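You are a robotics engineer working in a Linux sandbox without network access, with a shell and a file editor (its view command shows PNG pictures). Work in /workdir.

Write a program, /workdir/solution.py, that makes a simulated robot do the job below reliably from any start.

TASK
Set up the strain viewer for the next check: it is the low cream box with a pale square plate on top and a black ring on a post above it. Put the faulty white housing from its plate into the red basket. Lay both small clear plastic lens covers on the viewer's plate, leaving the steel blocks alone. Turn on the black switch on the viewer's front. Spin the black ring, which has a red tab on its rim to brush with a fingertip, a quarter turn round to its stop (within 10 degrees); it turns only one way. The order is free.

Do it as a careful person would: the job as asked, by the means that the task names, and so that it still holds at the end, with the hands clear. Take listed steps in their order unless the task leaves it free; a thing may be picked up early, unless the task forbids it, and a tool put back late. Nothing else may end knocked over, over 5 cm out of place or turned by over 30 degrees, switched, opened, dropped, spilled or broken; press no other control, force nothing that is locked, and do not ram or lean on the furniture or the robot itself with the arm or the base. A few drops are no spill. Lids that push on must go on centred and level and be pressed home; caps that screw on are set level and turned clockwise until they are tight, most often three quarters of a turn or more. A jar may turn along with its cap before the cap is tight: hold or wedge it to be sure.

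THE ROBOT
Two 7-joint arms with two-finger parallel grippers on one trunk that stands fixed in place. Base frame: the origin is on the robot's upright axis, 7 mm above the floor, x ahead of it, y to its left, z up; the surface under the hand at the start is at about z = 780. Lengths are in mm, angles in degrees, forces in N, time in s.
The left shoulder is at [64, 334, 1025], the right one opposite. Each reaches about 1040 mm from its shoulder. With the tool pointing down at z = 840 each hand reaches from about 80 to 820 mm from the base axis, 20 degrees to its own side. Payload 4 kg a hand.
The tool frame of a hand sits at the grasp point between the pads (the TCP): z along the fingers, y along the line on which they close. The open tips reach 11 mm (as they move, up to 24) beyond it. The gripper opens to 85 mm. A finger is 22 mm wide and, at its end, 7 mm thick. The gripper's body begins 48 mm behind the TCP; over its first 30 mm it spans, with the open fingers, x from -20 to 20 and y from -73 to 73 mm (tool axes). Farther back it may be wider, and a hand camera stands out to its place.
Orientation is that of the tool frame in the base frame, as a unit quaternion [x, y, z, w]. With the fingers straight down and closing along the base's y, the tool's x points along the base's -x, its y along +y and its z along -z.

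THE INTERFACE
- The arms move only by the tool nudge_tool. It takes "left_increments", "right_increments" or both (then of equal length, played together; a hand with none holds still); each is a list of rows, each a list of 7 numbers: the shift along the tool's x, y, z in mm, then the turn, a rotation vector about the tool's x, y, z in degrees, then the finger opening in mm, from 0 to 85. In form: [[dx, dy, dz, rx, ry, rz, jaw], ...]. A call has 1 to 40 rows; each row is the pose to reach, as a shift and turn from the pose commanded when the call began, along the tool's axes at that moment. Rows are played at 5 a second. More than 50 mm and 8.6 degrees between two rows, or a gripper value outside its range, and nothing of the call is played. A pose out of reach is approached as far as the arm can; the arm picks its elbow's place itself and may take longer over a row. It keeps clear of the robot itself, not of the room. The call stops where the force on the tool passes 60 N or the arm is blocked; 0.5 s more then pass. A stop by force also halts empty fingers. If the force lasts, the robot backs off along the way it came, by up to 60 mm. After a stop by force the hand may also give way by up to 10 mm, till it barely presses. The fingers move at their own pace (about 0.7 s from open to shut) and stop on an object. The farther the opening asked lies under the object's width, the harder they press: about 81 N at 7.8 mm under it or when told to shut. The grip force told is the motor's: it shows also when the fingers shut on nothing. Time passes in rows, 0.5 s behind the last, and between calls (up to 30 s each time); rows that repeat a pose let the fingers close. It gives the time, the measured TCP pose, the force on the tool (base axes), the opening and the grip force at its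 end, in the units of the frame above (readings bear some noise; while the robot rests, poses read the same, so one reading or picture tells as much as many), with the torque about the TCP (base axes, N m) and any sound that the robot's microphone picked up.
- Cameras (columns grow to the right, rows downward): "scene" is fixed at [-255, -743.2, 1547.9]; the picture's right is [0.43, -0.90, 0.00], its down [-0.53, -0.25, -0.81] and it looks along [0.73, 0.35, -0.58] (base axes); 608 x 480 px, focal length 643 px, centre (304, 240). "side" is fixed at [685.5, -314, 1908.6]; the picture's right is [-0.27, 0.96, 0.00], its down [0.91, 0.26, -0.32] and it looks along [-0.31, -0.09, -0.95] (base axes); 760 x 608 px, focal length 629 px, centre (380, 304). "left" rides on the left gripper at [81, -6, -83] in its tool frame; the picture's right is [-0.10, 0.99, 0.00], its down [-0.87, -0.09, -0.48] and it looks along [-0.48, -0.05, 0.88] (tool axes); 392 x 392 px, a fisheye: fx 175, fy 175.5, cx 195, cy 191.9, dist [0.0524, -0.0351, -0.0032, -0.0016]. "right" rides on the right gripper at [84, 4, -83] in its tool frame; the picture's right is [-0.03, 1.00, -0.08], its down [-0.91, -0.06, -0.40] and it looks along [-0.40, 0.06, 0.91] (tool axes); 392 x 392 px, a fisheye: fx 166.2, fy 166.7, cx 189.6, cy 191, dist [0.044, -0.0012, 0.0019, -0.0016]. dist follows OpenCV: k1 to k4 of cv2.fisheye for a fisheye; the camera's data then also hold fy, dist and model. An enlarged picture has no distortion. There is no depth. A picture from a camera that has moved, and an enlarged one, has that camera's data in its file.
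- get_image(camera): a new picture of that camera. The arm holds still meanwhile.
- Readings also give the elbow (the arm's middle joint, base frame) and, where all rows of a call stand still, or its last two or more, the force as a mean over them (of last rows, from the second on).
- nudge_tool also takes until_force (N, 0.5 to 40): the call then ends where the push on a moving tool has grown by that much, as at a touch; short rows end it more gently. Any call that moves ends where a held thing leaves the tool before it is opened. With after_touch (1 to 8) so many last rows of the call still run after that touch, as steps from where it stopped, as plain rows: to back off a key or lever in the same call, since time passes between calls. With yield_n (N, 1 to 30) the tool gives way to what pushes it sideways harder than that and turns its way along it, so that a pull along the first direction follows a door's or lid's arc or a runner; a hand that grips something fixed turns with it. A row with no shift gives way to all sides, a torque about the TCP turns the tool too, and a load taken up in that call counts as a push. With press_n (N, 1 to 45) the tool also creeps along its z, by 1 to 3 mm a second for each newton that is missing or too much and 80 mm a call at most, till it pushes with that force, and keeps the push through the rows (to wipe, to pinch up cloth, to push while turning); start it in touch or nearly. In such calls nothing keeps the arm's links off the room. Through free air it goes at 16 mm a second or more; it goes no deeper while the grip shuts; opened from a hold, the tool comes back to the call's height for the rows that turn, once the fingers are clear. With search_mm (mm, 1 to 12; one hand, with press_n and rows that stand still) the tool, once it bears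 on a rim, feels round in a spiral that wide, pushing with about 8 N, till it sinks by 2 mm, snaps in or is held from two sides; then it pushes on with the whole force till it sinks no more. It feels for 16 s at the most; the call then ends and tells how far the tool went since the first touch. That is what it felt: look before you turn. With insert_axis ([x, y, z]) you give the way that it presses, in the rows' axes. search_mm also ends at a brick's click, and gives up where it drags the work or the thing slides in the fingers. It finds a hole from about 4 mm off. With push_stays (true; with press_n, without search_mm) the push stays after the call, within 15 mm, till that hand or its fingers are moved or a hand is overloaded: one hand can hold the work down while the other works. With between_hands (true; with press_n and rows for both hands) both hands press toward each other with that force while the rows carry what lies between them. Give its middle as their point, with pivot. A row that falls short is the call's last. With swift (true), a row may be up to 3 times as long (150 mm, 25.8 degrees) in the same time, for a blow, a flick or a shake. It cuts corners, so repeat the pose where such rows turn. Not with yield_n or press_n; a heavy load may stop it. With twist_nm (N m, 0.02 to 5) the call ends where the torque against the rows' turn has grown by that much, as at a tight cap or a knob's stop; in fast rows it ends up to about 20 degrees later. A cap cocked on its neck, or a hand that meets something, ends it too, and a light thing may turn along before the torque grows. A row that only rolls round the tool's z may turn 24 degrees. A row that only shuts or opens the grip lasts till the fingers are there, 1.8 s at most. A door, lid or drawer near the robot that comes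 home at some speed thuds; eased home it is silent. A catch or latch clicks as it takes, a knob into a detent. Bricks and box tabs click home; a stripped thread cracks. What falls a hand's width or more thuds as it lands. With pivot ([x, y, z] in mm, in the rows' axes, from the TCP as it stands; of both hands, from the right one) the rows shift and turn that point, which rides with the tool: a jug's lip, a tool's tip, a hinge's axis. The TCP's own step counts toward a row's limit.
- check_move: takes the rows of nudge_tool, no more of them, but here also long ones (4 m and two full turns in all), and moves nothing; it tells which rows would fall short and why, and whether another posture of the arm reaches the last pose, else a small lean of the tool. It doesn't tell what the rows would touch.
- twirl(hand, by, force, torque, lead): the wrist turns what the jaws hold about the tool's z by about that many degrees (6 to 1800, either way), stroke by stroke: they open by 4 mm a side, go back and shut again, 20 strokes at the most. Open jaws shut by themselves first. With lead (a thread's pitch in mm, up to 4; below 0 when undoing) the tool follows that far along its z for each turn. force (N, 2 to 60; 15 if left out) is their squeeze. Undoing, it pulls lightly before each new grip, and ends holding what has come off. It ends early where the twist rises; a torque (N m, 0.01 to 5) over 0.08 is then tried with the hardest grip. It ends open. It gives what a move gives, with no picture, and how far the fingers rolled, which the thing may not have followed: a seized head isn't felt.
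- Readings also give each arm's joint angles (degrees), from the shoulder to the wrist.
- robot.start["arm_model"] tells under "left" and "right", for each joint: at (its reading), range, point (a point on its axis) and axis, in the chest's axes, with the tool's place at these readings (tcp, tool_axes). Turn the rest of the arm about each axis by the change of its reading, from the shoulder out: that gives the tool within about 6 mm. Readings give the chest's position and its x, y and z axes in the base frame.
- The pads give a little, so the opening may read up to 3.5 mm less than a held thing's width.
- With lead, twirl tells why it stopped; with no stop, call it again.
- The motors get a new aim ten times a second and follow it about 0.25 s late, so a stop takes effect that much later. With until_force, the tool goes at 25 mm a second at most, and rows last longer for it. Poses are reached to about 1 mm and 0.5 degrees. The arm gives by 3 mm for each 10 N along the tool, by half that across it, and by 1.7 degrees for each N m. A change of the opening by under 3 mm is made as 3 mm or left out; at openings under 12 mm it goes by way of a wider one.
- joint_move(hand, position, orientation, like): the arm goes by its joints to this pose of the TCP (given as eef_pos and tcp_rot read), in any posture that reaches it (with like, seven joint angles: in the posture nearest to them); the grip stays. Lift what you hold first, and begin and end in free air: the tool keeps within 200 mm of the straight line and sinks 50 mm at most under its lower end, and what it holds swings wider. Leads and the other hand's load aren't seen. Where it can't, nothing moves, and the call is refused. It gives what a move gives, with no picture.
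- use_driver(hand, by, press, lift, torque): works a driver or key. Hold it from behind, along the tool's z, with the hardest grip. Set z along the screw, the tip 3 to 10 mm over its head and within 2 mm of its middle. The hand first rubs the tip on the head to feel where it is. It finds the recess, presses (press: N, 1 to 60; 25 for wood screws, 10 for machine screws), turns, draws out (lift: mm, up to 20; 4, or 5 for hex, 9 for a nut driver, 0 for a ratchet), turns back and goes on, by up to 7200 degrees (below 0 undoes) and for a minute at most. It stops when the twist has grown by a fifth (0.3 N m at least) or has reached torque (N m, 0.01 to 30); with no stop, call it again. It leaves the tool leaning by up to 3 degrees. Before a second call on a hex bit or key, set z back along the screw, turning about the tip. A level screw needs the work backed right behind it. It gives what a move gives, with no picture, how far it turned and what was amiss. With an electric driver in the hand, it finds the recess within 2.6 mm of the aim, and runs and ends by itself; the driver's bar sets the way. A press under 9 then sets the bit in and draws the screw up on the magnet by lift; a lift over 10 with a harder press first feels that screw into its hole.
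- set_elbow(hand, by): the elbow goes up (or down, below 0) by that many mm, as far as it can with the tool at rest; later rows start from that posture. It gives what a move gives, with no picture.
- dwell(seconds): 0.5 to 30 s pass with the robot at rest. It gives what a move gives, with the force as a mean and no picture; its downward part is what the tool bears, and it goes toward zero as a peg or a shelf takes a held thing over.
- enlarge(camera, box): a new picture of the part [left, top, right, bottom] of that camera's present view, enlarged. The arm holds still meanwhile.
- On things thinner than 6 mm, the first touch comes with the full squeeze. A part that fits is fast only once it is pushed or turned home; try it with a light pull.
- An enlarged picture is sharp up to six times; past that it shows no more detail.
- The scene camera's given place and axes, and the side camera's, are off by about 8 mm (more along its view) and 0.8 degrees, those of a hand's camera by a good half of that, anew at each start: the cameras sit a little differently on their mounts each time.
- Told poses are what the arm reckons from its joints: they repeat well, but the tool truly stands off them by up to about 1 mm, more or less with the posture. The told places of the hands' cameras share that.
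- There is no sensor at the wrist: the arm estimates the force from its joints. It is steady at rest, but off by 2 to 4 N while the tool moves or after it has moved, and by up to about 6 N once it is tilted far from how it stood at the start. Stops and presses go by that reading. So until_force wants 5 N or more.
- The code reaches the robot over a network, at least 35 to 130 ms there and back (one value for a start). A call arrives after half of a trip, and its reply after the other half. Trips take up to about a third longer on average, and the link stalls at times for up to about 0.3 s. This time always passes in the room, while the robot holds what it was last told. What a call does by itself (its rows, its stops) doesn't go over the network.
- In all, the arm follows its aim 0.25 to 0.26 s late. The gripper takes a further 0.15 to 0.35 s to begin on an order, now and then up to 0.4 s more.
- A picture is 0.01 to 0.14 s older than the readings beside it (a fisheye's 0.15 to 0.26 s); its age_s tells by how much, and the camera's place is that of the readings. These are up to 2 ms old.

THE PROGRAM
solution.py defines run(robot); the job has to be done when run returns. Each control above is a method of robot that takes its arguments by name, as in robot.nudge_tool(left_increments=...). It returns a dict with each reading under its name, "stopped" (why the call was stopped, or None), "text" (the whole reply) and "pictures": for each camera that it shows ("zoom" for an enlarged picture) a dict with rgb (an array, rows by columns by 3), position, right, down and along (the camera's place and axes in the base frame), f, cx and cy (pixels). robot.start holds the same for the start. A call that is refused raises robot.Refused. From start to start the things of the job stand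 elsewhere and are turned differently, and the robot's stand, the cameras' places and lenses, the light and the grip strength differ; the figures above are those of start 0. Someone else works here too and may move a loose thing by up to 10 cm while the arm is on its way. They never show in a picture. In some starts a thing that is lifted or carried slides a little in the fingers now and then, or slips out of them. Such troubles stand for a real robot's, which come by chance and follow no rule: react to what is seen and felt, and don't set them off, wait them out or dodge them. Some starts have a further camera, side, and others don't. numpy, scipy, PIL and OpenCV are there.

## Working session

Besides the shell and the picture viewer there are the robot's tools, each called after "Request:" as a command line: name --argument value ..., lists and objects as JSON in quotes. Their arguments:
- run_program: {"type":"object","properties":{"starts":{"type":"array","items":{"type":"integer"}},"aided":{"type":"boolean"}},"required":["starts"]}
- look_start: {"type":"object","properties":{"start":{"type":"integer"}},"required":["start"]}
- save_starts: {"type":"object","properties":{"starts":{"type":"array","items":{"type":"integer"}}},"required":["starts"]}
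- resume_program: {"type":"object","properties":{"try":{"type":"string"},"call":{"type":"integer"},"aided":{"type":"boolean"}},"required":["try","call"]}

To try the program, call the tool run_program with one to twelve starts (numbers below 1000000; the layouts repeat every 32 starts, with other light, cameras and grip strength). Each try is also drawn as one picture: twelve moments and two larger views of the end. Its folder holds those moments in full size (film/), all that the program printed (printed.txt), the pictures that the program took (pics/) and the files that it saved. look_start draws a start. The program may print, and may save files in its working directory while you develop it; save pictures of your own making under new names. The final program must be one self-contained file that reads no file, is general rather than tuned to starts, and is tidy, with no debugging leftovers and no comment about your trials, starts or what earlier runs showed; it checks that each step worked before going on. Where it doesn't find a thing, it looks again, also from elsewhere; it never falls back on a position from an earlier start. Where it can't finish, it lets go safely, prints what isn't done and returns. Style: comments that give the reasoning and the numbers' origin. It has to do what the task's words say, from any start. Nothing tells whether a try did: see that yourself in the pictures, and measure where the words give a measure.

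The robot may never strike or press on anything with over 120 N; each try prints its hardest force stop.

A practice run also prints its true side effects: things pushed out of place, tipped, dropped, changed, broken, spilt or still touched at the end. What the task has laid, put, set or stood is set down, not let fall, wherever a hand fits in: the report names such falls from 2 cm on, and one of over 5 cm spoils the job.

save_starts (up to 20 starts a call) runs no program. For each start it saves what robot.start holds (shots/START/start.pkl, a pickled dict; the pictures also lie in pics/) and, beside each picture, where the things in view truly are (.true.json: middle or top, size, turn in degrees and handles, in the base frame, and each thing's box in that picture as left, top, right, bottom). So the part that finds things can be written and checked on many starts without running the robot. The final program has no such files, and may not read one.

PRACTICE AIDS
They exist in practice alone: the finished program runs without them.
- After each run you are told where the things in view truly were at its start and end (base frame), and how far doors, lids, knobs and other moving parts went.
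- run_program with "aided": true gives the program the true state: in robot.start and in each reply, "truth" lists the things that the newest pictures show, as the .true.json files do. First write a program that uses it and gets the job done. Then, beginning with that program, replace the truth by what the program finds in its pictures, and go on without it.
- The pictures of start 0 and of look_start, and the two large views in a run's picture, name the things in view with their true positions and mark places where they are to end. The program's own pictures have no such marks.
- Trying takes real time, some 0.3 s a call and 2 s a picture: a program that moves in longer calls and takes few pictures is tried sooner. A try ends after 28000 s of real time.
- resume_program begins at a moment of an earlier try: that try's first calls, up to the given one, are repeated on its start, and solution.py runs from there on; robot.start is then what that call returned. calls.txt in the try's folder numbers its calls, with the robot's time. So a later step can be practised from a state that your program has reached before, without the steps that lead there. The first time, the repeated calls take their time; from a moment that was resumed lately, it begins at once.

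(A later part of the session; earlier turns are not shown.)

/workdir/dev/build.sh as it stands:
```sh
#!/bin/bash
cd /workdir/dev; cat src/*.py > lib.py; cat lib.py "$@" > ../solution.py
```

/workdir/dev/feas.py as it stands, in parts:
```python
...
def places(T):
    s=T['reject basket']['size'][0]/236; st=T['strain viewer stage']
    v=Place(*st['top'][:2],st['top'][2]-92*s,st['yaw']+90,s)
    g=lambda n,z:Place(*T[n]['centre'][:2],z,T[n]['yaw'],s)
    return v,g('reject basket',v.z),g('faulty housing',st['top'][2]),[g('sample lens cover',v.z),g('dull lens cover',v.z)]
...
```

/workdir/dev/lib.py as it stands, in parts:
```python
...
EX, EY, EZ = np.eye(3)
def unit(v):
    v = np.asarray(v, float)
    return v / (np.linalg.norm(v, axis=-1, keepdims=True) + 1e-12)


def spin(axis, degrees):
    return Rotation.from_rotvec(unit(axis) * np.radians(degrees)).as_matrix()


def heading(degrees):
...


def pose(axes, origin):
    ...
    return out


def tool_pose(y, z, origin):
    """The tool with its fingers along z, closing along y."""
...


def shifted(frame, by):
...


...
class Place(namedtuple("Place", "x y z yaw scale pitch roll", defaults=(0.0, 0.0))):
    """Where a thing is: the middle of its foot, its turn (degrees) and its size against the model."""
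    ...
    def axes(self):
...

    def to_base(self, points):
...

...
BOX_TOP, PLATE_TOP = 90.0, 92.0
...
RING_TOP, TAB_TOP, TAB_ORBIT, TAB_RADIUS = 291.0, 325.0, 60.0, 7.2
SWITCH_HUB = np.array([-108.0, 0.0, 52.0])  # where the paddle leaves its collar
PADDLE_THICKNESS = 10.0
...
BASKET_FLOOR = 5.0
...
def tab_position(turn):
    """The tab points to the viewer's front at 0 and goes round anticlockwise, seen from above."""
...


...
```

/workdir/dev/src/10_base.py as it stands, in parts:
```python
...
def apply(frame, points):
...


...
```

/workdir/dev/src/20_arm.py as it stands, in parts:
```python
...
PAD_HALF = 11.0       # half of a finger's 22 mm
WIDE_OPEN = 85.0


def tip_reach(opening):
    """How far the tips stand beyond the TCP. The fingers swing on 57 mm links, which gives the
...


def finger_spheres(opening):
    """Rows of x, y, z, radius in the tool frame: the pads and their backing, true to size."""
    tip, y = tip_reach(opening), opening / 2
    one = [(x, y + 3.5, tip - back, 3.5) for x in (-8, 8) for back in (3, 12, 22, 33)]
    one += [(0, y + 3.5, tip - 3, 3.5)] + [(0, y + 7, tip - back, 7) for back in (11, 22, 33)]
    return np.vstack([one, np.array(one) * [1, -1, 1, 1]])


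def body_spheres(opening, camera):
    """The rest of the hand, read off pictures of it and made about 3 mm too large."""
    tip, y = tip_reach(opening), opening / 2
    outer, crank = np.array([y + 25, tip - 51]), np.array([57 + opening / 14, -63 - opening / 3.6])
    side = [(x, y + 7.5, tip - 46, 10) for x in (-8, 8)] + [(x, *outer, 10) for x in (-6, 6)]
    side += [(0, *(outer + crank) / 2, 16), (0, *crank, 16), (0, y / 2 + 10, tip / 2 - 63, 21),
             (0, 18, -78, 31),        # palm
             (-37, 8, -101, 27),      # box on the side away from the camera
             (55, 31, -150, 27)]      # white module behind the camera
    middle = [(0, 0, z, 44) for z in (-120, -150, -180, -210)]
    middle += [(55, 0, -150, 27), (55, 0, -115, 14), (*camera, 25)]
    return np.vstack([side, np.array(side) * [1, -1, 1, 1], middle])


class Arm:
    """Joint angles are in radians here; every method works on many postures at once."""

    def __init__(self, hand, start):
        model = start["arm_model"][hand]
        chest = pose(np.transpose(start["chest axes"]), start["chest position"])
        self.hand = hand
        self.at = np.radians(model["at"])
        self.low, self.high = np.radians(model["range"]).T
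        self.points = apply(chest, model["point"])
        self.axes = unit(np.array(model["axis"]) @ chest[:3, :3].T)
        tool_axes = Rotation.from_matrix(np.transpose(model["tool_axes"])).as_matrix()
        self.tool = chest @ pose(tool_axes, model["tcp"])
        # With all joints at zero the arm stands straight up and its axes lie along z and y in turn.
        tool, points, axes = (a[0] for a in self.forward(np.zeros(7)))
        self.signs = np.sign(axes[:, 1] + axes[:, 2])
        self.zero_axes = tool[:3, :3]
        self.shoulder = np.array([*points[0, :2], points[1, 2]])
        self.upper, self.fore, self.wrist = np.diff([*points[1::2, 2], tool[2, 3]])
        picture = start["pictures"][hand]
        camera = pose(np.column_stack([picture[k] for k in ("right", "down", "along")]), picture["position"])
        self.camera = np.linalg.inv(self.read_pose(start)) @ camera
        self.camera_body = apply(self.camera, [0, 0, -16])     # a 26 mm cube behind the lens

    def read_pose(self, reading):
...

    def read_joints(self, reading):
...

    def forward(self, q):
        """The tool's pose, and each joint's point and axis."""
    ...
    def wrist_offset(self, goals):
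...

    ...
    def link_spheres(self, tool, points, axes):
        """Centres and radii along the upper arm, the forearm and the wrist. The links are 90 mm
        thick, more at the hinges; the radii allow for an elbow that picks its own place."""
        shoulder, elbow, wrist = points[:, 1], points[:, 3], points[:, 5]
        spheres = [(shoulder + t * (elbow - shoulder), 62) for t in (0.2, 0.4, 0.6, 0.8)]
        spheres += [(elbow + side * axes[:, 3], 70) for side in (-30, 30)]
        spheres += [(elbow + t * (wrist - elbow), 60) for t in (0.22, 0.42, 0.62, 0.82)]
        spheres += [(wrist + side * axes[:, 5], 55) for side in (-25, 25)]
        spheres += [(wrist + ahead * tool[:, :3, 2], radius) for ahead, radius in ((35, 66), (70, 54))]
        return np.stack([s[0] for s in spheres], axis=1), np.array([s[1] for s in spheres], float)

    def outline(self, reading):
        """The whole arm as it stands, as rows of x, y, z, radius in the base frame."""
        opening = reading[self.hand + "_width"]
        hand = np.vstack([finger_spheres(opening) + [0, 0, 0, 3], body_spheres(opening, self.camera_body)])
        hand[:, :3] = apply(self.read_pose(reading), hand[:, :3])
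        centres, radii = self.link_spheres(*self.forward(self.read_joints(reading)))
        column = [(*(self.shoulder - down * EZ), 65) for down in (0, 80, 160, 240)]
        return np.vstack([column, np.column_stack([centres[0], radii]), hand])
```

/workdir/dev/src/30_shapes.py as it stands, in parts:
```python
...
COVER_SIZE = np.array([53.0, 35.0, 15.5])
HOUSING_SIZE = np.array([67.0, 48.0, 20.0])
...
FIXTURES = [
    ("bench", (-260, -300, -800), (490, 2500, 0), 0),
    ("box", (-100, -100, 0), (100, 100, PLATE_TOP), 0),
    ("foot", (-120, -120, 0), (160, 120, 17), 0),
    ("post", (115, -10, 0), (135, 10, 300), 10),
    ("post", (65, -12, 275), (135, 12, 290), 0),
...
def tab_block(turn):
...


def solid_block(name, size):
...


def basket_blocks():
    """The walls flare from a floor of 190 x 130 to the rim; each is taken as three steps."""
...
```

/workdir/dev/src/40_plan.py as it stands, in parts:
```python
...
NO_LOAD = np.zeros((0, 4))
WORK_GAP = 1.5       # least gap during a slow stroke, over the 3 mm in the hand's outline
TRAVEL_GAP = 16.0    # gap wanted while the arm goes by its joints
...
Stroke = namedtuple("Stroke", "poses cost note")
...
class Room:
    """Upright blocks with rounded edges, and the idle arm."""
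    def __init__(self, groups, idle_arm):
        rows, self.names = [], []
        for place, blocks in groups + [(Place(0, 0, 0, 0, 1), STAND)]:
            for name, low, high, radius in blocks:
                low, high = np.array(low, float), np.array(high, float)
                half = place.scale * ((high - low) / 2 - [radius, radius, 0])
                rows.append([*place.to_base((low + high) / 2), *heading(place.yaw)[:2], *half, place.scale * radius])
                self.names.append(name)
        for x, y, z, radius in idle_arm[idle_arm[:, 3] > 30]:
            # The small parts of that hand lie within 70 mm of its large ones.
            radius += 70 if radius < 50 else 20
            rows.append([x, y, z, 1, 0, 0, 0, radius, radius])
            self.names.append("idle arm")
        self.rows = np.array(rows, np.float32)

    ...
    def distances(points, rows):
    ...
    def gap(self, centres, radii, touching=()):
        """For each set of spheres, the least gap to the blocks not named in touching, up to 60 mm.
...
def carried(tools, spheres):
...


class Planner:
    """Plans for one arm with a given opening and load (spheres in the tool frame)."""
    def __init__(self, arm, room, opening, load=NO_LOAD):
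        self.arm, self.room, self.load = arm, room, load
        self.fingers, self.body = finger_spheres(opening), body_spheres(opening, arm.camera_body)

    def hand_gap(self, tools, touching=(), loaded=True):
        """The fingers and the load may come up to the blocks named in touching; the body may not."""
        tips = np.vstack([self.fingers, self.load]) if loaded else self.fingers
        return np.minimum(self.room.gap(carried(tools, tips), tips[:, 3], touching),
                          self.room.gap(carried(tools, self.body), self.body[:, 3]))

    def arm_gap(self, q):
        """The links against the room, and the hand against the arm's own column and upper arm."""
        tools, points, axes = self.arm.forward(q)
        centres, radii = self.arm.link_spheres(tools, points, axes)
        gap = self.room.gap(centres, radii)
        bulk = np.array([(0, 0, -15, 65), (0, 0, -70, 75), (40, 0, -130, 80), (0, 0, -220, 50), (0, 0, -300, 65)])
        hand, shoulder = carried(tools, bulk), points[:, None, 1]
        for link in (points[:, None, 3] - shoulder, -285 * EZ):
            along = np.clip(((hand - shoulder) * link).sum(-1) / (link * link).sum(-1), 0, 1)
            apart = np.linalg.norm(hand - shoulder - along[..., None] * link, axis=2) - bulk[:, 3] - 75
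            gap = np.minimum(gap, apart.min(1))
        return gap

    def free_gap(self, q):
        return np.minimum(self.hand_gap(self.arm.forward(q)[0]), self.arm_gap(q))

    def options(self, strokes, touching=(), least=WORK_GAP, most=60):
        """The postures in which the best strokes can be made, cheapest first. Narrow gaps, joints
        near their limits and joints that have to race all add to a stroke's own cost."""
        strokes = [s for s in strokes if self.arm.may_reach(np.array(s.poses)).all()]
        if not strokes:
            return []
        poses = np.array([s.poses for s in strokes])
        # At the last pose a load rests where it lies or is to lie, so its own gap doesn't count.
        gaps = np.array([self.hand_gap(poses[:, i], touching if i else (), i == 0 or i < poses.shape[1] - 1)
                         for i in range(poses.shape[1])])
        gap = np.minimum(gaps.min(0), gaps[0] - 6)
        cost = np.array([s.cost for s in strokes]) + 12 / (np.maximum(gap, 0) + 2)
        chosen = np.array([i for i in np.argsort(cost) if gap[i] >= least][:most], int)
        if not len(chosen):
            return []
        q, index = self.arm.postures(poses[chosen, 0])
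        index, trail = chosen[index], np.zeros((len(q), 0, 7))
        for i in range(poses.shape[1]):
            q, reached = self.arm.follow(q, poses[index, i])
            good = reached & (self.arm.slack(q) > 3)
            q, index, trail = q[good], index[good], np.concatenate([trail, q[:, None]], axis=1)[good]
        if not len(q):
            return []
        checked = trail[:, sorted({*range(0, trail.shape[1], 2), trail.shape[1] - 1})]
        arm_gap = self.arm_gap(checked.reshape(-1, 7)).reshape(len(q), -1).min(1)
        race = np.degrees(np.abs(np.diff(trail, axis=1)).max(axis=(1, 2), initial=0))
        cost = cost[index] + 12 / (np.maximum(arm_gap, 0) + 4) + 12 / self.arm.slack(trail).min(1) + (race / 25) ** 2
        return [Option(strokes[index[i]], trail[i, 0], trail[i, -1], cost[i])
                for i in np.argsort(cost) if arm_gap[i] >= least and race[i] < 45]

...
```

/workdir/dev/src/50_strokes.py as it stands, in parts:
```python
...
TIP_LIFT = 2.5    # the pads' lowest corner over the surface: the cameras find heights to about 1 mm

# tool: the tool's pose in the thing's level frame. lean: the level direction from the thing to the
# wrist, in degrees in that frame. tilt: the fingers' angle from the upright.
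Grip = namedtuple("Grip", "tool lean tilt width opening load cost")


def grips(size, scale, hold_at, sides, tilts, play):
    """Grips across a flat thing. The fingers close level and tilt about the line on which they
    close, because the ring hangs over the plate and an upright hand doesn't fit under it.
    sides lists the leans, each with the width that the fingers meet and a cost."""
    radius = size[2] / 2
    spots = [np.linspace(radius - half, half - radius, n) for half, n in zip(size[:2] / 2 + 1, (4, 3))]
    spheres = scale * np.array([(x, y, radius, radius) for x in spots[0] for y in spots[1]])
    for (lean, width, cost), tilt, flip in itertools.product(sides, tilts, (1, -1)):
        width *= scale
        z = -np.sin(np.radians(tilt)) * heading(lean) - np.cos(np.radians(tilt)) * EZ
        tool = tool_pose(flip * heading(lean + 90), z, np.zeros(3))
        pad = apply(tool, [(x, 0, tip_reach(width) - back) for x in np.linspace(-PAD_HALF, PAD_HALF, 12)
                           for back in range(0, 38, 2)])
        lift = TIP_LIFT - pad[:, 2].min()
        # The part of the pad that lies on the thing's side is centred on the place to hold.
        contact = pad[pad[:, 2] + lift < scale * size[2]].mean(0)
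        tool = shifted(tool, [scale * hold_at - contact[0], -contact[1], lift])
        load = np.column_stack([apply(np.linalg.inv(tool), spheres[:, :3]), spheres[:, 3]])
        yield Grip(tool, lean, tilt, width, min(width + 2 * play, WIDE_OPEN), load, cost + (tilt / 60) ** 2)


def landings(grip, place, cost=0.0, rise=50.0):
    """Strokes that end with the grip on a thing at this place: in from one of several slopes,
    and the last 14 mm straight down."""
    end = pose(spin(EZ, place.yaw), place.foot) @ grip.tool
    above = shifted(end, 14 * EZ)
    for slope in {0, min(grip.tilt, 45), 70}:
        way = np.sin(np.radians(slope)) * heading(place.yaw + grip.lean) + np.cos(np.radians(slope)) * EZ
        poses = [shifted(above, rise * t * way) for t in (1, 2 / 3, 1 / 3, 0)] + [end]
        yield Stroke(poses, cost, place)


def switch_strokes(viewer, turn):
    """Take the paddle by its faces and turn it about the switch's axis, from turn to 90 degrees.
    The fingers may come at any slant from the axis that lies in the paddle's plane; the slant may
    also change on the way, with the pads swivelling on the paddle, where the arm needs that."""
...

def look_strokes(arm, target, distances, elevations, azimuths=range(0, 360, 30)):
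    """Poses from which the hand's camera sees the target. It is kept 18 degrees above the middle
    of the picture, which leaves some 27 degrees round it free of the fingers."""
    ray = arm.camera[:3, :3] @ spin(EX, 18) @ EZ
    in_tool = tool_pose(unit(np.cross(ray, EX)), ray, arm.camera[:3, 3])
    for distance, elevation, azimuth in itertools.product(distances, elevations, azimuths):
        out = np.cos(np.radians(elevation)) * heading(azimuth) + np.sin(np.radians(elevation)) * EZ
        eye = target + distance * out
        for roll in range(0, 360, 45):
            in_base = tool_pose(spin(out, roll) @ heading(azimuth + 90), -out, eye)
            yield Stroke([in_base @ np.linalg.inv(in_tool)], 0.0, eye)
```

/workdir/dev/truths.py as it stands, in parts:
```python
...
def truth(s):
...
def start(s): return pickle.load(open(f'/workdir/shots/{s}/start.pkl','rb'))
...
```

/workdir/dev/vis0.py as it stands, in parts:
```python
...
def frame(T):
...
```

```bash
cd /workdir/dev; cat > dbg.py <<'E'
from feas import *
def why(P,strokes,touch):
    best=None
    for s in strokes:
        T=np.array(s.poses); d=np.linalg.norm(P.arm.wrist_offset(T),axis=1)
        worst=(99,)
        for i,t in enumerate(T):
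            for nm,sp in (('fing',P.fingers),('body',P.body),('load',P.load)):
                if not len(sp) or (nm=='load' and i==len(T)-1): continue
                D=P.room.distances(apply(t,sp[:,:3]),P.room.rows)-sp[:,3:]
                if nm!='body' and i: D[:,[n in touch for n in P.room.names]]=99
                a,b=np.unravel_index(D.argmin(),D.shape)
                worst=min(worst,(round(float(D.min()))-(6 if i==0 else 0),i,nm,sp[a,:3].astype(int).tolist(),P.room.names[b]))
        sc=min(worst[0],(732-d.max())/3,(d.min()-250)/3)
        if best is None or sc>best[0]: best=(round(sc),int(d.min()),int(d.max()),worst)
    return best
if __name__=='__main__':
 for n,k in [(27,0),(27,1),(20,1),(22,1),(28,1),(7,1),(14,1),(1,'h'),(4,'h'),(5,'h'),(6,'h'),(14,'h'),(16,'h'),(21,'h'),(25,'h'),(26,'h'),(27,'h'),(3,'s'),(15,'s'),(17,'s'),(22,'s'),(26,'s'),(31,'s')]:
    d=start(n); v,b,h,cs=places(truth(n)); arm=sorted([Arm(k,d) for k in('left','right')],key=lambda a:np.linalg.norm(a.shoulder-v.foot))[0]
    room=Room([(v,FIXTURES+tab_block(0)),(b,basket_blocks())]+[(c,solid_block(f'c{i}',COVER_SIZE)) for i,c in enumerate(cs)],np.zeros((0,4)))
    if k=='s': print(n,k,why(Planner(arm,room,26),switch_strokes(v,0),('switch',))); continue
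    if k=='h': gs=grips(HOUSING_SIZE,v.scale,-8,[(0,48,0),(180,48,0)],(10,20,30,38,46,54,62),7); pl=h; touch=('box',)
    else: gs=grips(COVER_SIZE,v.scale,0,[(0,35,0),(180,35,0),(90,53,.5),(270,53,.5)],(0,10,20,30,38,46,54),7); pl=cs[k]; touch=('bench',f'c{k}')
    R=sorted([(why(Planner(arm,room,g.opening,g.load),landings(g,pl),touch),g.lean,g.tilt,'up' if g.tool[2,0]>0 else 'dn') for g in gs],key=lambda r:-r[0][0])
    print(n,k,*R[:2],sep='  ')
E
python3 dbg.py
```

```text
27  0  ((1, 430, 447, (1, 4, 'fing', [8, 38, 13], 'foot')), 270, 46, 'up')  ((1, 430, 447, (1, 4, 'fing', [-8, -38, 13], 'foot')), 270, 46, 'dn')
27  1  ((-1, 721, 734, (19, 0, 'body', [0, 0, -210], 'post')), 180, 38, 'up')  ((-1, 721, 734, (19, 0, 'body', [0, 0, -210], 'post')), 180, 38, 'dn')
20  1  ((24, 619, 638, (24, 3, 'body', [-6, 50, -29], 'basket')), 0, 0, 'dn')  ((24, 619, 638, (24, 3, 'body', [6, -50, -29], 'basket')), 0, 0, 'dn')
22  1  ((16, 352, 391, (16, 3, 'load', [-21, -11, 17], 'foot')), 0, 0, 'dn')  ((16, 352, 391, (16, 3, 'load', [-21, -11, 17], 'foot')), 180, 0, 'dn')
28  1  ((6, 644, 665, (6, 3, 'load', [-20, 0, 17], 'foot')), 0, 0, 'dn')  ((6, 593, 616, (6, 3, 'load', [-21, 0, 15], 'foot')), 0, 10, 'up')
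7  1  ((-9, 739, 742, (-9, 4, 'fing', [-8, 35, 14], 'foot')), 90, 46, 'up')  ((-9, 739, 742, (-9, 4, 'fing', [8, -35, 14], 'foot')), 90, 46, 'dn')
14  1  ((6, 705, 714, (7, 0, 'body', [0, 0, -180], 'post')), 0, 10, 'up')  ((-2, 599, 605, (-2, 0, 'body', [0, 0, -150], 'post')), 0, 30, 'up')
1  h  ((-13, 739, 769, (-5, 3, 'body', [0, 0, -150], 'ring')), 0, 20, 'dn')  ((-16, 759, 781, (-13, 0, 'body', [-37, 8, -101], 'ring')), 0, 38, 'dn')
4  h  ((0, 340, 354, (0, 3, 'body', [0, 0, -180], 'ring')), 180, 46, 'dn')  ((-3, 712, 730, (-3, 0, 'body', [-37, 8, -101], 'ring')), 0, 46, 'dn')
5  h  ((-4, 263, 301, (-4, 0, 'body', [-37, -8, -101], 'ring')), 180, 46, 'dn')  ((-13, 646, 679, (-13, 0, 'body', [0, 18, -78], 'post')), 0, 20, 'dn')
6  h  ((-2, 727, 739, (10, 0, 'body', [-6, 57, -32], 'post')), 180, 62, 'dn')  ((-4, 727, 742, (9, 0, 'body', [-6, 57, -32], 'post')), 180, 54, 'dn')
14  h  ((-14, 441, 461, (-14, 4, 'body', [85, 0, -94], 'box')), 0, 54, 'dn')  ((-15, 731, 776, (-10, 2, 'body', [-37, 8, -101], 'ring')), 180, 20, 'dn')
16  h  ((-3, 705, 731, (-3, 0, 'body', [-37, 8, -101], 'ring')), 180, 38, 'dn')  ((-3, 715, 742, (7, 2, 'body', [-37, 8, -101], 'ring')), 180, 46, 'dn')
21  h  ((-1, 691, 733, (-1, 3, 'body', [0, -61, -81], 'post')), 180, 46, 'up')  ((-1, 691, 730, (-1, 3, 'body', [0, 61, -81], 'post')), 180, 46, 'dn')
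25  h  ((-13, 417, 426, (-13, 3, 'body', [0, 0, -180], 'ring')), 180, 46, 'dn')  ((-19, 403, 410, (-19, 4, 'body', [90, 1, -93], 'box')), 180, 54, 'dn')
26  h  ((0, 319, 337, (0, 0, 'body', [-37, -8, -101], 'ring')), 180, 46, 'dn')  ((-1, 295, 312, (-1, 4, 'body', [92, 0, -90], 'box')), 180, 54, 'dn')
27  h  ((-10, 625, 636, (-10, 0, 'body', [84, -4, -92], 'ring')), 0, 62, 'up')  ((-13, 725, 756, (-13, 3, 'body', [0, 0, -150], 'ring')), 180, 10, 'dn')
3 s (-34, 447, 834, (-7, 2, 'body', [0, -18, -78], 'box'))
15 s (-13, 531, 770, (-7, 2, 'body', [0, 18, -78], 'box'))
17 s (-4, 239, 483, (10, 2, 'body', [0, 18, -78], 'box'))
22 s (-2, 243, 576, (9, 4, 'body', [-8, -20, -21], 'switch'))
26 s (-6, 283, 571, (-6, 2, 'body', [0, -18, -78], 'box'))
31 s (-6, 286, 565, (-6, 2, 'body', [0, -18, -78], 'box'))
```

```bash
cd /workdir/dev; python3 - <<'E'
import re
p='src/20_arm.py'; s=open(p).read()
a=s.index('def body_spheres'); b=s.index('class Arm:')
s=s[:a]+'''def body_spheres(opening, camera):
    """The rest of the hand, read off pictures of it and made about 2 mm too large."""
    tip, y = tip_reach(opening), opening / 2
    outer, crank = np.array([y + 25, tip - 51]), np.array([56 + opening / 12, -63 - opening / 3.6])
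    side = [(x, y + 7.5, tip - 46, 9) for x in (-8, 8)]                                   # knuckles
    side += [(x, *(outer + t * (crank - outer)), 10) for x in (-6, 6) for t in (0, 0.5, 1)]  # outer links
    side += [(0, y / 2 + 10, tip / 2 - 63, 20), (0, 22, -82, 22)]                         # palm
    side += [(*(26 * heading(a))[:2], -113, 15) for a in (22, 67, 113, 158)]              # the body's rim
    side += [(-46, 14, z, 11) for z in (-90, -112)]                 # box on the side away from the camera
    side += [(x, y, -151, 16) for x, y in ((42, 35), (62, 35), (62, 12))]    # white module behind the camera
    middle = [(0, 0, z, 40) for z in range(-130, -221, -18)] + [(-40, 0, -101, 16), (55, 0, -115, 12)]
    cube = apply(camera, list(itertools.product((-7, 7), (-7, 7), (-23, -9))))     # 26 mm, behind the lens
    return np.vstack([side, np.array(side) * [1, -1, 1, 1], middle, np.column_stack([cube, np.full(8, 9.5)])])


'''+s[b:]
s=s.replace("        self.camera_body = apply(self.camera, [0, 0, -16])     # a 26 mm cube behind the lens\n","").replace('self.camera_body','self.camera')
s=s.replace("((35, 66), (70, 54))","((35, 60), (65, 50))")
open(p,'w').write(s)

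p='src/40_plan.py'; s=open(p).read()
s=s.replace('arm.camera_body','arm.camera').replace("over the 3 mm in the hand's outline","over the 2 mm in the hand's outline")
a=s.index('    def hand_gap'); b=s.index('    def arm_gap')
s=s[:a]+'''    def hand_gaps(self, tools, touching=(), loaded=True):
        """The gaps of the fingers with the load, and of the hand's body. The fingers and the load may
        come up to the blocks named in touching. The block named target is the load before it is taken."""
        tips = self.room.gap(carried(tools, self.fingers), self.fingers[:, 3], touching)
        if loaded and len(self.load):
            tips = np.minimum(tips, self.room.gap(carried(tools, self.load), self.load[:, 3], (*touching, "target")))
        return tips, self.room.gap(carried(tools, self.body), self.body[:, 3])

'''+s[b:]
s=s.replace("return np.minimum(self.hand_gap(self.arm.forward(q)[0]), self.arm_gap(q))","return np.min([*self.hand_gaps(self.arm.forward(q)[0]), self.arm_gap(q)], axis=0)")
a=s.index("        gaps = np.array([self.hand_gap("); b=s.index("        if not len(chosen)")
s=s[:a]+'''        gaps = np.array([self.hand_gaps(poses[:, i], touching if i else (), i == 0 or i < poses.shape[1] - 1)
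                         for i in range(poses.shape[1])])
        gaps = np.vstack([gaps.min(0), gaps[0].min(0) - 6])     # tips, body, and the beginning in free air
        cost = np.array([s.cost for s in strokes]) + np.array([6, 12, 8]) @ (1 / (np.maximum(gaps, 0) + 2))
        chosen = np.array([i for i in np.argsort(cost) if gaps[:, i].min() >= least][:most], int)
'''+s[b:]
s=s.replace('''        for x, y, z, radius in idle_arm[idle_arm[:, 3] > 30]:
            # The small parts of that hand lie within 70 mm of its large ones.
            radius += 70 if radius < 50 else 20
            rows.append([x, y, z, 1, 0, 0, 0, radius, radius])
''','''        for x, y, z, radius in idle_arm:
            rows.append([x, y, z, 1, 0, 0, 0, radius + 20, radius + 20])
''')
s=s.replace('''        bulk = np.array([(0, 0, -15, 65), (0, 0, -70, 75), (40, 0, -130, 80), (0, 0, -220, 50), (0, 0, -300, 65)])
        hand, shoulder = carried(tools, bulk), points[:, None, 1]''','''        hand, shoulder = carried(tools, HAND_BULK), points[:, None, 1]''').replace("- bulk[:, 3] - 75","- HAND_BULK[:, 3] - 75")
open(p,'w').write(s)

p='src/20_arm.py'; s=open(p).read()
s=s.replace('''WIDE_OPEN = 85.0
''','''WIDE_OPEN = 85.0
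# The whole hand and wrist in a few generous spheres: rows of x, y, z, radius in the tool frame.
HAND_BULK = np.array([(0, 0, -15, 65), (0, 0, -70, 75), (40, 0, -130, 80), (0, 0, -220, 50), (0, 0, -300, 65)], float)
''').replace('"""Rows of x, y, z, radius in the tool frame: the pads and their backing, true to size."""','"""The pads and their backing, true to size."""')
a=s.index("    def outline(")
s=s[:a]+'''    def outline(self, reading, hand=HAND_BULK):
        """The whole arm as it stands, as rows of x, y, z, radius in the base frame."""
        hand = np.column_stack([apply(self.read_pose(reading), hand[:, :3]), hand[:, 3]])
        centres, radii = self.link_spheres(*self.forward(self.read_joints(reading)))
        column = [(*(self.shoulder - down * EZ), 65) for down in (0, 80, 160, 240)]
        return np.vstack([column, np.column_stack([centres[0], radii]), hand])


'''
open(p,'w').write(s)

p='src/50_strokes.py'; s=open(p).read()
a=s.index("# tool: the tool's pose"); b=s.index("def look_strokes")
s=s[:a]+'''# tool: the tool's pose in the thing's level frame. lean: the level direction from the thing to the
# wrist, in degrees in that frame. tilt: the fingers' angle from the upright.
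Grip = namedtuple("Grip", "tool lean tilt width opening load cost")


def leaning(lean, tilt):
    """The direction from the tips to the wrist."""
    return np.sin(np.radians(tilt)) * heading(lean) + np.cos(np.radians(tilt)) * EZ


def grips(kind, scale, tilts):
    """Grips across a flat thing. The fingers close level and tilt about the line on which they
    close, because the ring hangs over the plate and an upright hand doesn't fit under it.
    Where reach or the post forbid a square grip, the fingers may stand skew to the sides; the thing
    then either turns square as they close or is held by the pads' edges."""
    size, hold = scale * kind.size, scale * kind.hold_at * EX
    radius = size[2] / 2
    xs, ys = (np.linspace(radius - half, half - radius, n) for half, n in zip(size[:2] / 2 + 1, (4, 2)))
    spheres = np.array([(x, y, radius) for x in xs for y in ys])
    for side, skew, tilt, flip, raised in itertools.product(kind.sides, (0, -10, 10, -20, 20), tilts, (1, -1), (0, 4)):
        width, length = size[[1, 0]] if side % 180 == 0 else size[[0, 1]]
        if raised and tilt < 45:      # a higher grip only serves to keep a low hand off the surface
            continue
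        tool = tool_pose(flip * heading(side + skew + 90), -leaning(side + skew, tilt), np.zeros(3))
        pad = apply(tool, [(x, 0, tip_reach(width) - back) for x in np.linspace(-PAD_HALF, PAD_HALF, 8)
                           for back in range(0, 38, 3)])
        lift = TIP_LIFT + raised - pad[:, 2].min()
        # The part of the pad that lies on the thing's side is centred on the place to hold.
        contact = pad[pad[:, 2] + lift < size[2]].mean(0)
        tool = shifted(tool, hold + [-contact[0], -contact[1], lift])
        centres = np.vstack([(spheres - hold) @ spin(EZ, turn).T + hold for turn in {0, skew}])
        load = np.column_stack([apply(np.linalg.inv(tool), centres), np.full(len(centres), radius)])
        span = width * np.cos(np.radians(skew)) + length * abs(np.sin(np.radians(skew)))
        cost = (tilt / 60) ** 2 + (skew / 11) ** 2 + raised / 2.5 + 0.5 * (width > length)
        yield Grip(tool, side + skew, tilt, width, min(span + 15, WIDE_OPEN), load, cost)


def landings(grip, place, cost=0.0):
    """Strokes that end with the grip on a thing at this place: in along one of several slopes (the
    flat, long ones pass under the ring), and the last few mm straight down."""
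    end = pose(spin(EZ, place.yaw), place.foot) @ grip.tool
    for slope, length, drop in ((0, 70, 14), (min(grip.tilt, 50), 60, 12), (68, 80, 6), (80, 140, 5)):
        way = length * leaning(place.yaw + grip.lean, slope)
        poses = [shifted(end, drop * EZ + t * way) for t in np.linspace(1, 0, 5)] + [end]
        yield Stroke(poses, cost + length / 200 + 3 / drop, place)


def fingertip_at(point, ahead, z, flip, floor, top):
    """The tool pose in which the shut fingers, along z and with their broad edge in front, just
    touch an upright face at point from behind. They reach down to floor; the face ends at top."""
    # The shut fingers are 13 mm thick at the tip, and 27 mm from 6 mm behind it.
    outline = [(sx * x, sy * y, tip_reach(0) - back) for sx in (-1, 1) for sy in (-1, 1)
               for x, y, first in ((PAD_HALF, 6.5, 0), (7.5, 13.5, 6)) for back in range(first, 40, 2)]
    tool = tool_pose(unit(flip * (ahead - z * (ahead @ z))), z, np.zeros(3))
    outline = apply(tool, outline)
    lift = floor - outline[:, 2].min()
    outline = outline[outline[:, 2] + lift < top]
    reach, across = outline @ ahead, np.cross(EZ, ahead)
    middle = (outline[reach > reach.max() - 2] @ across).mean()
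    return shifted(tool, (point - reach.max() * ahead - middle * across) * [1, 1, 0] + lift * EZ)


def finger_directions():
    """Directions for a pushing finger, each way round, with a cost that favours the upright."""
    leans = [(0, 0)] + list(itertools.product(range(0, 360, 20), (15, 30, 42, 54)))
    return [(-leaning(lean, tilt), flip, (tilt / 35) ** 2) for lean, tilt in leans for flip in (1, -1)]


def push_strokes(kind, place, side, distance):
    """Slide a thing along the direction side (degrees, in its own frame) with the shut fingers."""
    size, ahead = place.scale * kind.size, heading(place.yaw + side)
    behind = place.foot - ahead * size[0 if side % 180 == 0 else 1] / 2
    behind += heading(place.yaw) * place.scale * kind.hold_at * (side % 180 != 0)
    for z, flip, cost in finger_directions():
        touch = fingertip_at(behind, ahead, z, flip, place.z + TIP_LIFT + 1, place.z + size[2])
        along = [shifted(touch, t * ahead) for t in (-7, distance / 2, distance, distance - 7)]
        up = 50 * unit(EZ - 2 * z)
        yield Stroke([shifted(along[0], up), *along, shifted(along[-1], up)], cost, None)


def ring_strokes(viewer, turn, beyond):
    """Brush the tab round with the shut fingers' tip, from turn to some degrees beyond the stop.
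    The fingers keep their direction and only roll, so that their broad edge always faces the tab."""
    floor, top = (viewer.to_base([0, 0, z])[2] for z in (RING_TOP + 11, TAB_TOP))
    for z, flip, cost in finger_directions():
        arc = []
        for angle in [*np.linspace(turn - 10, 90 + beyond, 10), 80]:
            ahead = viewer.axes @ heading(angle - 90)
            behind = viewer.to_base(tab_position(angle)) - viewer.scale * TAB_RADIUS * ahead
            arc.append(fingertip_at(behind, ahead, z, flip, floor, top))
        yield Stroke([shifted(arc[0], 45 * EZ), *arc, shifted(arc[-1], 45 * EZ)], cost, None)


SWITCH_OPENING = 50.0     # the idle finger then stays well clear of the 30 mm paddle


def switch_strokes(viewer, turn, beyond):
    """Push the paddle's upper end over with one pad, from turn to some degrees beyond ON.
    A gripped paddle would swing the wrist through 440 mm, which the arm often can't follow; this way
    the hand keeps its attitude. slant is the fingers' angle from the switch's axis, cant the pad's
    angle from the upright; the paddle goes from 45 degrees left of the upright to 45 right."""
    axis, scale = viewer.axes[:, 0], viewer.scale

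    def blade(angle):
        along = viewer.axes @ spin(EX, angle) @ EZ
        return along, np.cross(axis, along)

    for slant, cant, flip in itertools.product(range(40, 91, 10), (-30, -20, -10, 0, 10), (1, -1)):
        up, ahead = blade(cant)
        sin, cos = np.sin(np.radians(slant)), np.cos(np.radians(slant))
        z, edge = cos * axis - sin * up, sin * axis + cos * up
        # The pad's inner corner stays 2 mm off the collar. The point that bears lies further along
        # the tip's edge, where that leaves the paddle, 18 mm out from the collar.
        run = min(2 * PAD_HALF, (18 * scale - 2) / sin)
        to_tcp = (run - PAD_HALF) * edge - tip_reach(SWITCH_OPENING) * z + SWITCH_OPENING / 2 * ahead
        hub = viewer.to_base(SWITCH_HUB) - (2 + run * sin) * axis
        arc = []
        for angle in np.linspace(turn, 90 + beyond, 8) - 45:
            along, normal = blade(angle)
            # While the paddle leans toward the pad its end bears on the pad's face, 4 mm from the
            # tip; from there on the tip bears on the paddle's face, 4 mm from its end.
            end = hub + scale * (14 * along - PADDLE_THICKNESS / 2 * normal)
            arc.append(tool_pose(flip * ahead, z, end - 4 * (up if angle < cant else along) + to_tcp))
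        come, leave = shifted(arc[0], -6 * ahead), shifted(arc[-1], -8 * blade(45)[1])
        yield Stroke([shifted(come, -50 * z), come, *arc, leave, shifted(leave, -50 * z)],
                     ((cant + 20) / 20) ** 2 + ((slant - 70) / 30) ** 2, None)


'''+s[b:]
open(p,'w').write(s)
E
./build.sh
cat > feas.py <<'E'
from lib import *; from truths import *; import time,sys
Kind=namedtuple('Kind','size hold_at sides')
HK=Kind(HOUSING_SIZE,-8,(0,180)); CK=Kind(COVER_SIZE,0,(0,90,180,270))
def places(T):
    s=T['reject basket']['size'][0]/236; st=T['strain viewer stage']
    v=Place(*st['top'][:2],st['top'][2]-92*s,st['yaw']+90,s)
    g=lambda n,z:Place(*T[n]['centre'][:2],z,T[n]['yaw'],s)
    return v,g('reject basket',v.z),g('faulty housing',st['top'][2]),[g('sample lens cover',v.z),g('dull lens cover',v.z)]
if __name__=='__main__':
 for n in (list(map(int,sys.argv[1:])) or range(32)):
    d=start(n); v,b,h,cs=places(truth(n)); arms=sorted([Arm(k,d) for k in('left','right')],key=lambda a:np.linalg.norm(a.shoulder-v.foot)); arm=arms[0]
    t=time.time()
    base=[(v,FIXTURES+tab_block(0)),(b,basket_blocks())]
    mk=lambda extra:Room(base+extra,NO_LOAD)
    room=mk([])
    out=[n]
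    f=lambda o:f'{o[0].cost:.1f}' if o else 'NONE'
    out+=['sw',f(Planner(arm,room,50).options(list(switch_strokes(v,0,10)),('switch',))),'ring',f(Planner(arm,room,0).options(list(ring_strokes(v,0,5)),('tab',)))]
    def pair(kind,tilts,pl,touch,spots,touch2):
        others=[(c,solid_block('cover',COVER_SIZE)) for c in cs if c is not pl]
        r1=mk(others+[(pl,solid_block('target',kind.size))]); r2=mk(others)
        takes=[(g,Planner(arm,r1,g.opening,g.load).options(list(landings(g,pl)),touch)) for g in grips(kind,v.scale,tilts)]
        takes=sorted([x for x in takes if x[1]],key=lambda x:x[0].cost+x[1][0].cost)
        best=(99,);found=0
        for g,A in takes:
            B=Planner(arm,r2,g.opening,g.load).options([s for p in spots for s in landings(g,p)],touch2,most=25)
            if not B: continue
            D=np.abs(np.array([a.first for a in A])[:,None]-np.array([a.first for a in B])[None]).max(2)
            C=D+np.array([a.cost for a in A])[:,None]+np.array([a.cost for a in B])[None]+g.cost
            i,j=np.unravel_index(C.argmin(),C.shape)
            best=min(best,(round(float(C.min()),1),g.lean,g.tilt,'up' if g.tool[2,0]>0 else 'dn',int(np.degrees(D[i,j])))); found+=1
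            if found>5: break
        return len(takes),best
    spots=[Place(*b.to_base([x,y,BASKET_FLOOR]),b.yaw+a,v.scale) for x in(-50,0,50) for y in(-20,0,20) for a in range(0,360,30)]
    out+=['H',pair(HK,(20,30,37,44,50,57,64),h,('box',),spots,('basket floor','bench'))]
    spots=[Place(*v.to_base([x,y,PLATE_TOP]),v.yaw+a,v.scale) for x in(-30,30) for y in(-30,30) for a in range(0,360,15)]
    for i,c in enumerate(cs):
        out+=['C',pair(CK,(30,37,44,57),c,('bench',),spots,('box',))]
    print(*out,f'{time.time()-t:.0f}s',flush=True)
E
export OMP_NUM_THREADS=1 OPENBLAS_NUM_THREADS=1; (python3 feas.py $(seq 0 15) > a.txt & python3 feas.py $(seq 16 31) > b.txt; wait); cat a.txt b.txt | tr -d "'(),"
```

```text
0 sw 3.1 ring 2.4 H 94 6.8 0 37 dn 24 C 34 5.9 270 44 dn 25 C 56 5.9 90 37 dn 22 9s
1 sw 2.0 ring 3.2 H 15 11.4 -20 44 dn 79 C 55 5.0 180 37 dn 10 C 21 7.0 270 44 dn 28 6s
2 sw 2.4 ring 3.0 H 22 8.6 190 20 dn 62 C 90 5.5 270 37 dn 11 C 36 6.8 -10 30 dn 55 7s
3 sw 3.7 ring 3.3 H 81 11.3 180 57 up 134 C 69 5.5 90 37 dn 15 C 44 6.7 0 30 dn 82 11s
4 sw 2.7 ring 2.8 H 23 10.0 180 44 dn 41 C 40 5.2 0 37 dn 18 C 46 5.6 90 37 dn 18 7s
5 sw 3.1 ring 2.4 H 17 10.6 170 37 dn 50 C 36 5.5 180 44 dn 13 C 42 6.6 270 44 dn 51 6s
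6 sw 1.9 ring 3.2 H 36 7.7 190 30 dn 74 C 99 5.3 0 30 dn 19 C 38 5.4 180 30 dn 24 7s
7 sw 2.0 ring 2.6 H 45 7.0 -10 37 dn 21 C 24 5.9 90 44 dn 17 C 0 99 5s
8 sw 2.4 ring 2.8 H 66 7.3 180 30 dn 99 C 80 5.6 90 37 dn 18 C 62 5.3 180 44 dn 34 8s
9 sw 2.0 ring 3.2 H 71 6.3 0 20 dn 41 C 47 5.6 90 37 dn 22 C 19 6.4 0 30 dn 55 7s
10 sw 2.8 ring 2.5 H 72 6.5 0 37 dn 70 C 84 5.8 0 44 dn 28 C 37 5.3 180 44 dn 15 8s
11 sw 2.4 ring 2.4 H 30 8.0 0 37 dn 53 C 112 6.0 90 37 dn 11 C 36 6.3 270 37 dn 47 8s
12 sw 2.6 ring 2.4 H 47 7.3 0 37 dn 34 C 91 5.8 270 37 dn 9 C 53 6.0 0 37 dn 35 9s
13 sw 2.5 ring 2.4 H 78 7.1 180 30 dn 44 C 92 5.3 180 44 dn 20 C 48 5.7 180 44 dn 35 9s
14 sw 2.2 ring 2.4 H 2 13.5 -20 50 dn 33 C 22 6.5 80 44 dn 15 C 16 7.4 280 44 dn 43 5s
15 sw 3.3 ring 3.7 H 82 7.9 0 44 dn 43 C 87 5.8 180 37 dn 27 C 52 6.5 90 30 dn 29 8s
16 sw 2.2 ring 2.5 H 11 10.1 170 44 dn 56 C 26 6.8 100 44 dn 29 C 36 6.3 10 44 dn 37 6s
17 sw 3.9 ring 2.4 H 57 6.5 180 37 dn 23 C 58 6.1 90 37 dn 6 C 58 6.1 0 44 dn 57 9s
18 sw 2.0 ring 2.6 H 46 6.3 180 37 dn 46 C 28 5.3 0 44 dn 27 C 32 6.9 -10 37 dn 29 7s
19 sw 2.1 ring 2.5 H 65 6.8 180 44 dn 31 C 33 6.3 180 44 dn 13 C 51 5.9 0 44 dn 38 7s
20 sw 2.6 ring 2.7 H 75 6.3 0 30 dn 42 C 57 5.5 90 37 dn 14 C 6 8.4 10 30 dn 23 7s
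21 sw 2.4 ring 3.0 H 54 8.4 190 30 dn 56 C 122 5.5 180 30 dn 16 C 39 5.4 180 44 dn 35 8s
22 sw 2.5 ring 3.1 H 73 7.5 0 30 dn 51 C 99 5.1 180 30 dn 12 C 1 99 7s
23 sw 3.1 ring 2.4 H 87 6.5 0 30 dn 61 C 44 5.4 180 44 dn 21 C 48 6.3 90 37 dn 49 8s
24 sw 2.6 ring 2.4 H 72 6.2 0 20 dn 33 C 53 5.9 -10 44 dn 17 C 41 5.2 180 44 dn 24 9s
25 sw 2.9 ring 2.4 H 0 99 C 44 5.5 0 37 dn 14 C 41 5.9 90 37 dn 24 6s
26 sw 3.2 ring 2.4 H 28 8.5 170 44 dn 67 C 88 6.0 180 30 dn 38 C 48 5.3 0 37 dn 18 9s
27 sw 2.0 ring 3.9 H 6 99 C 18 7.3 260 37 dn 17 C 3 10.4 250 44 up 26 4s
28 sw 2.5 ring 3.0 H 99 6.7 0 30 dn 45 C 64 5.6 0 30 dn 31 C 16 8.1 260 57 up 14 8s
29 sw 2.4 ring 3.2 H 56 8.1 180 30 dn 47 C 78 5.1 0 37 dn 10 C 62 5.9 90 30 dn 25 8s
30 sw 2.9 ring 2.4 H 72 6.2 0 37 dn 34 C 50 5.1 0 44 dn 13 C 66 5.7 180 37 dn 11 9s
31 sw 3.3 ring 2.4 H 50 7.1 0 44 dn 64 C 69 5.7 90 44 dn 10 C 64 5.6 180 44 dn 32 9s
```

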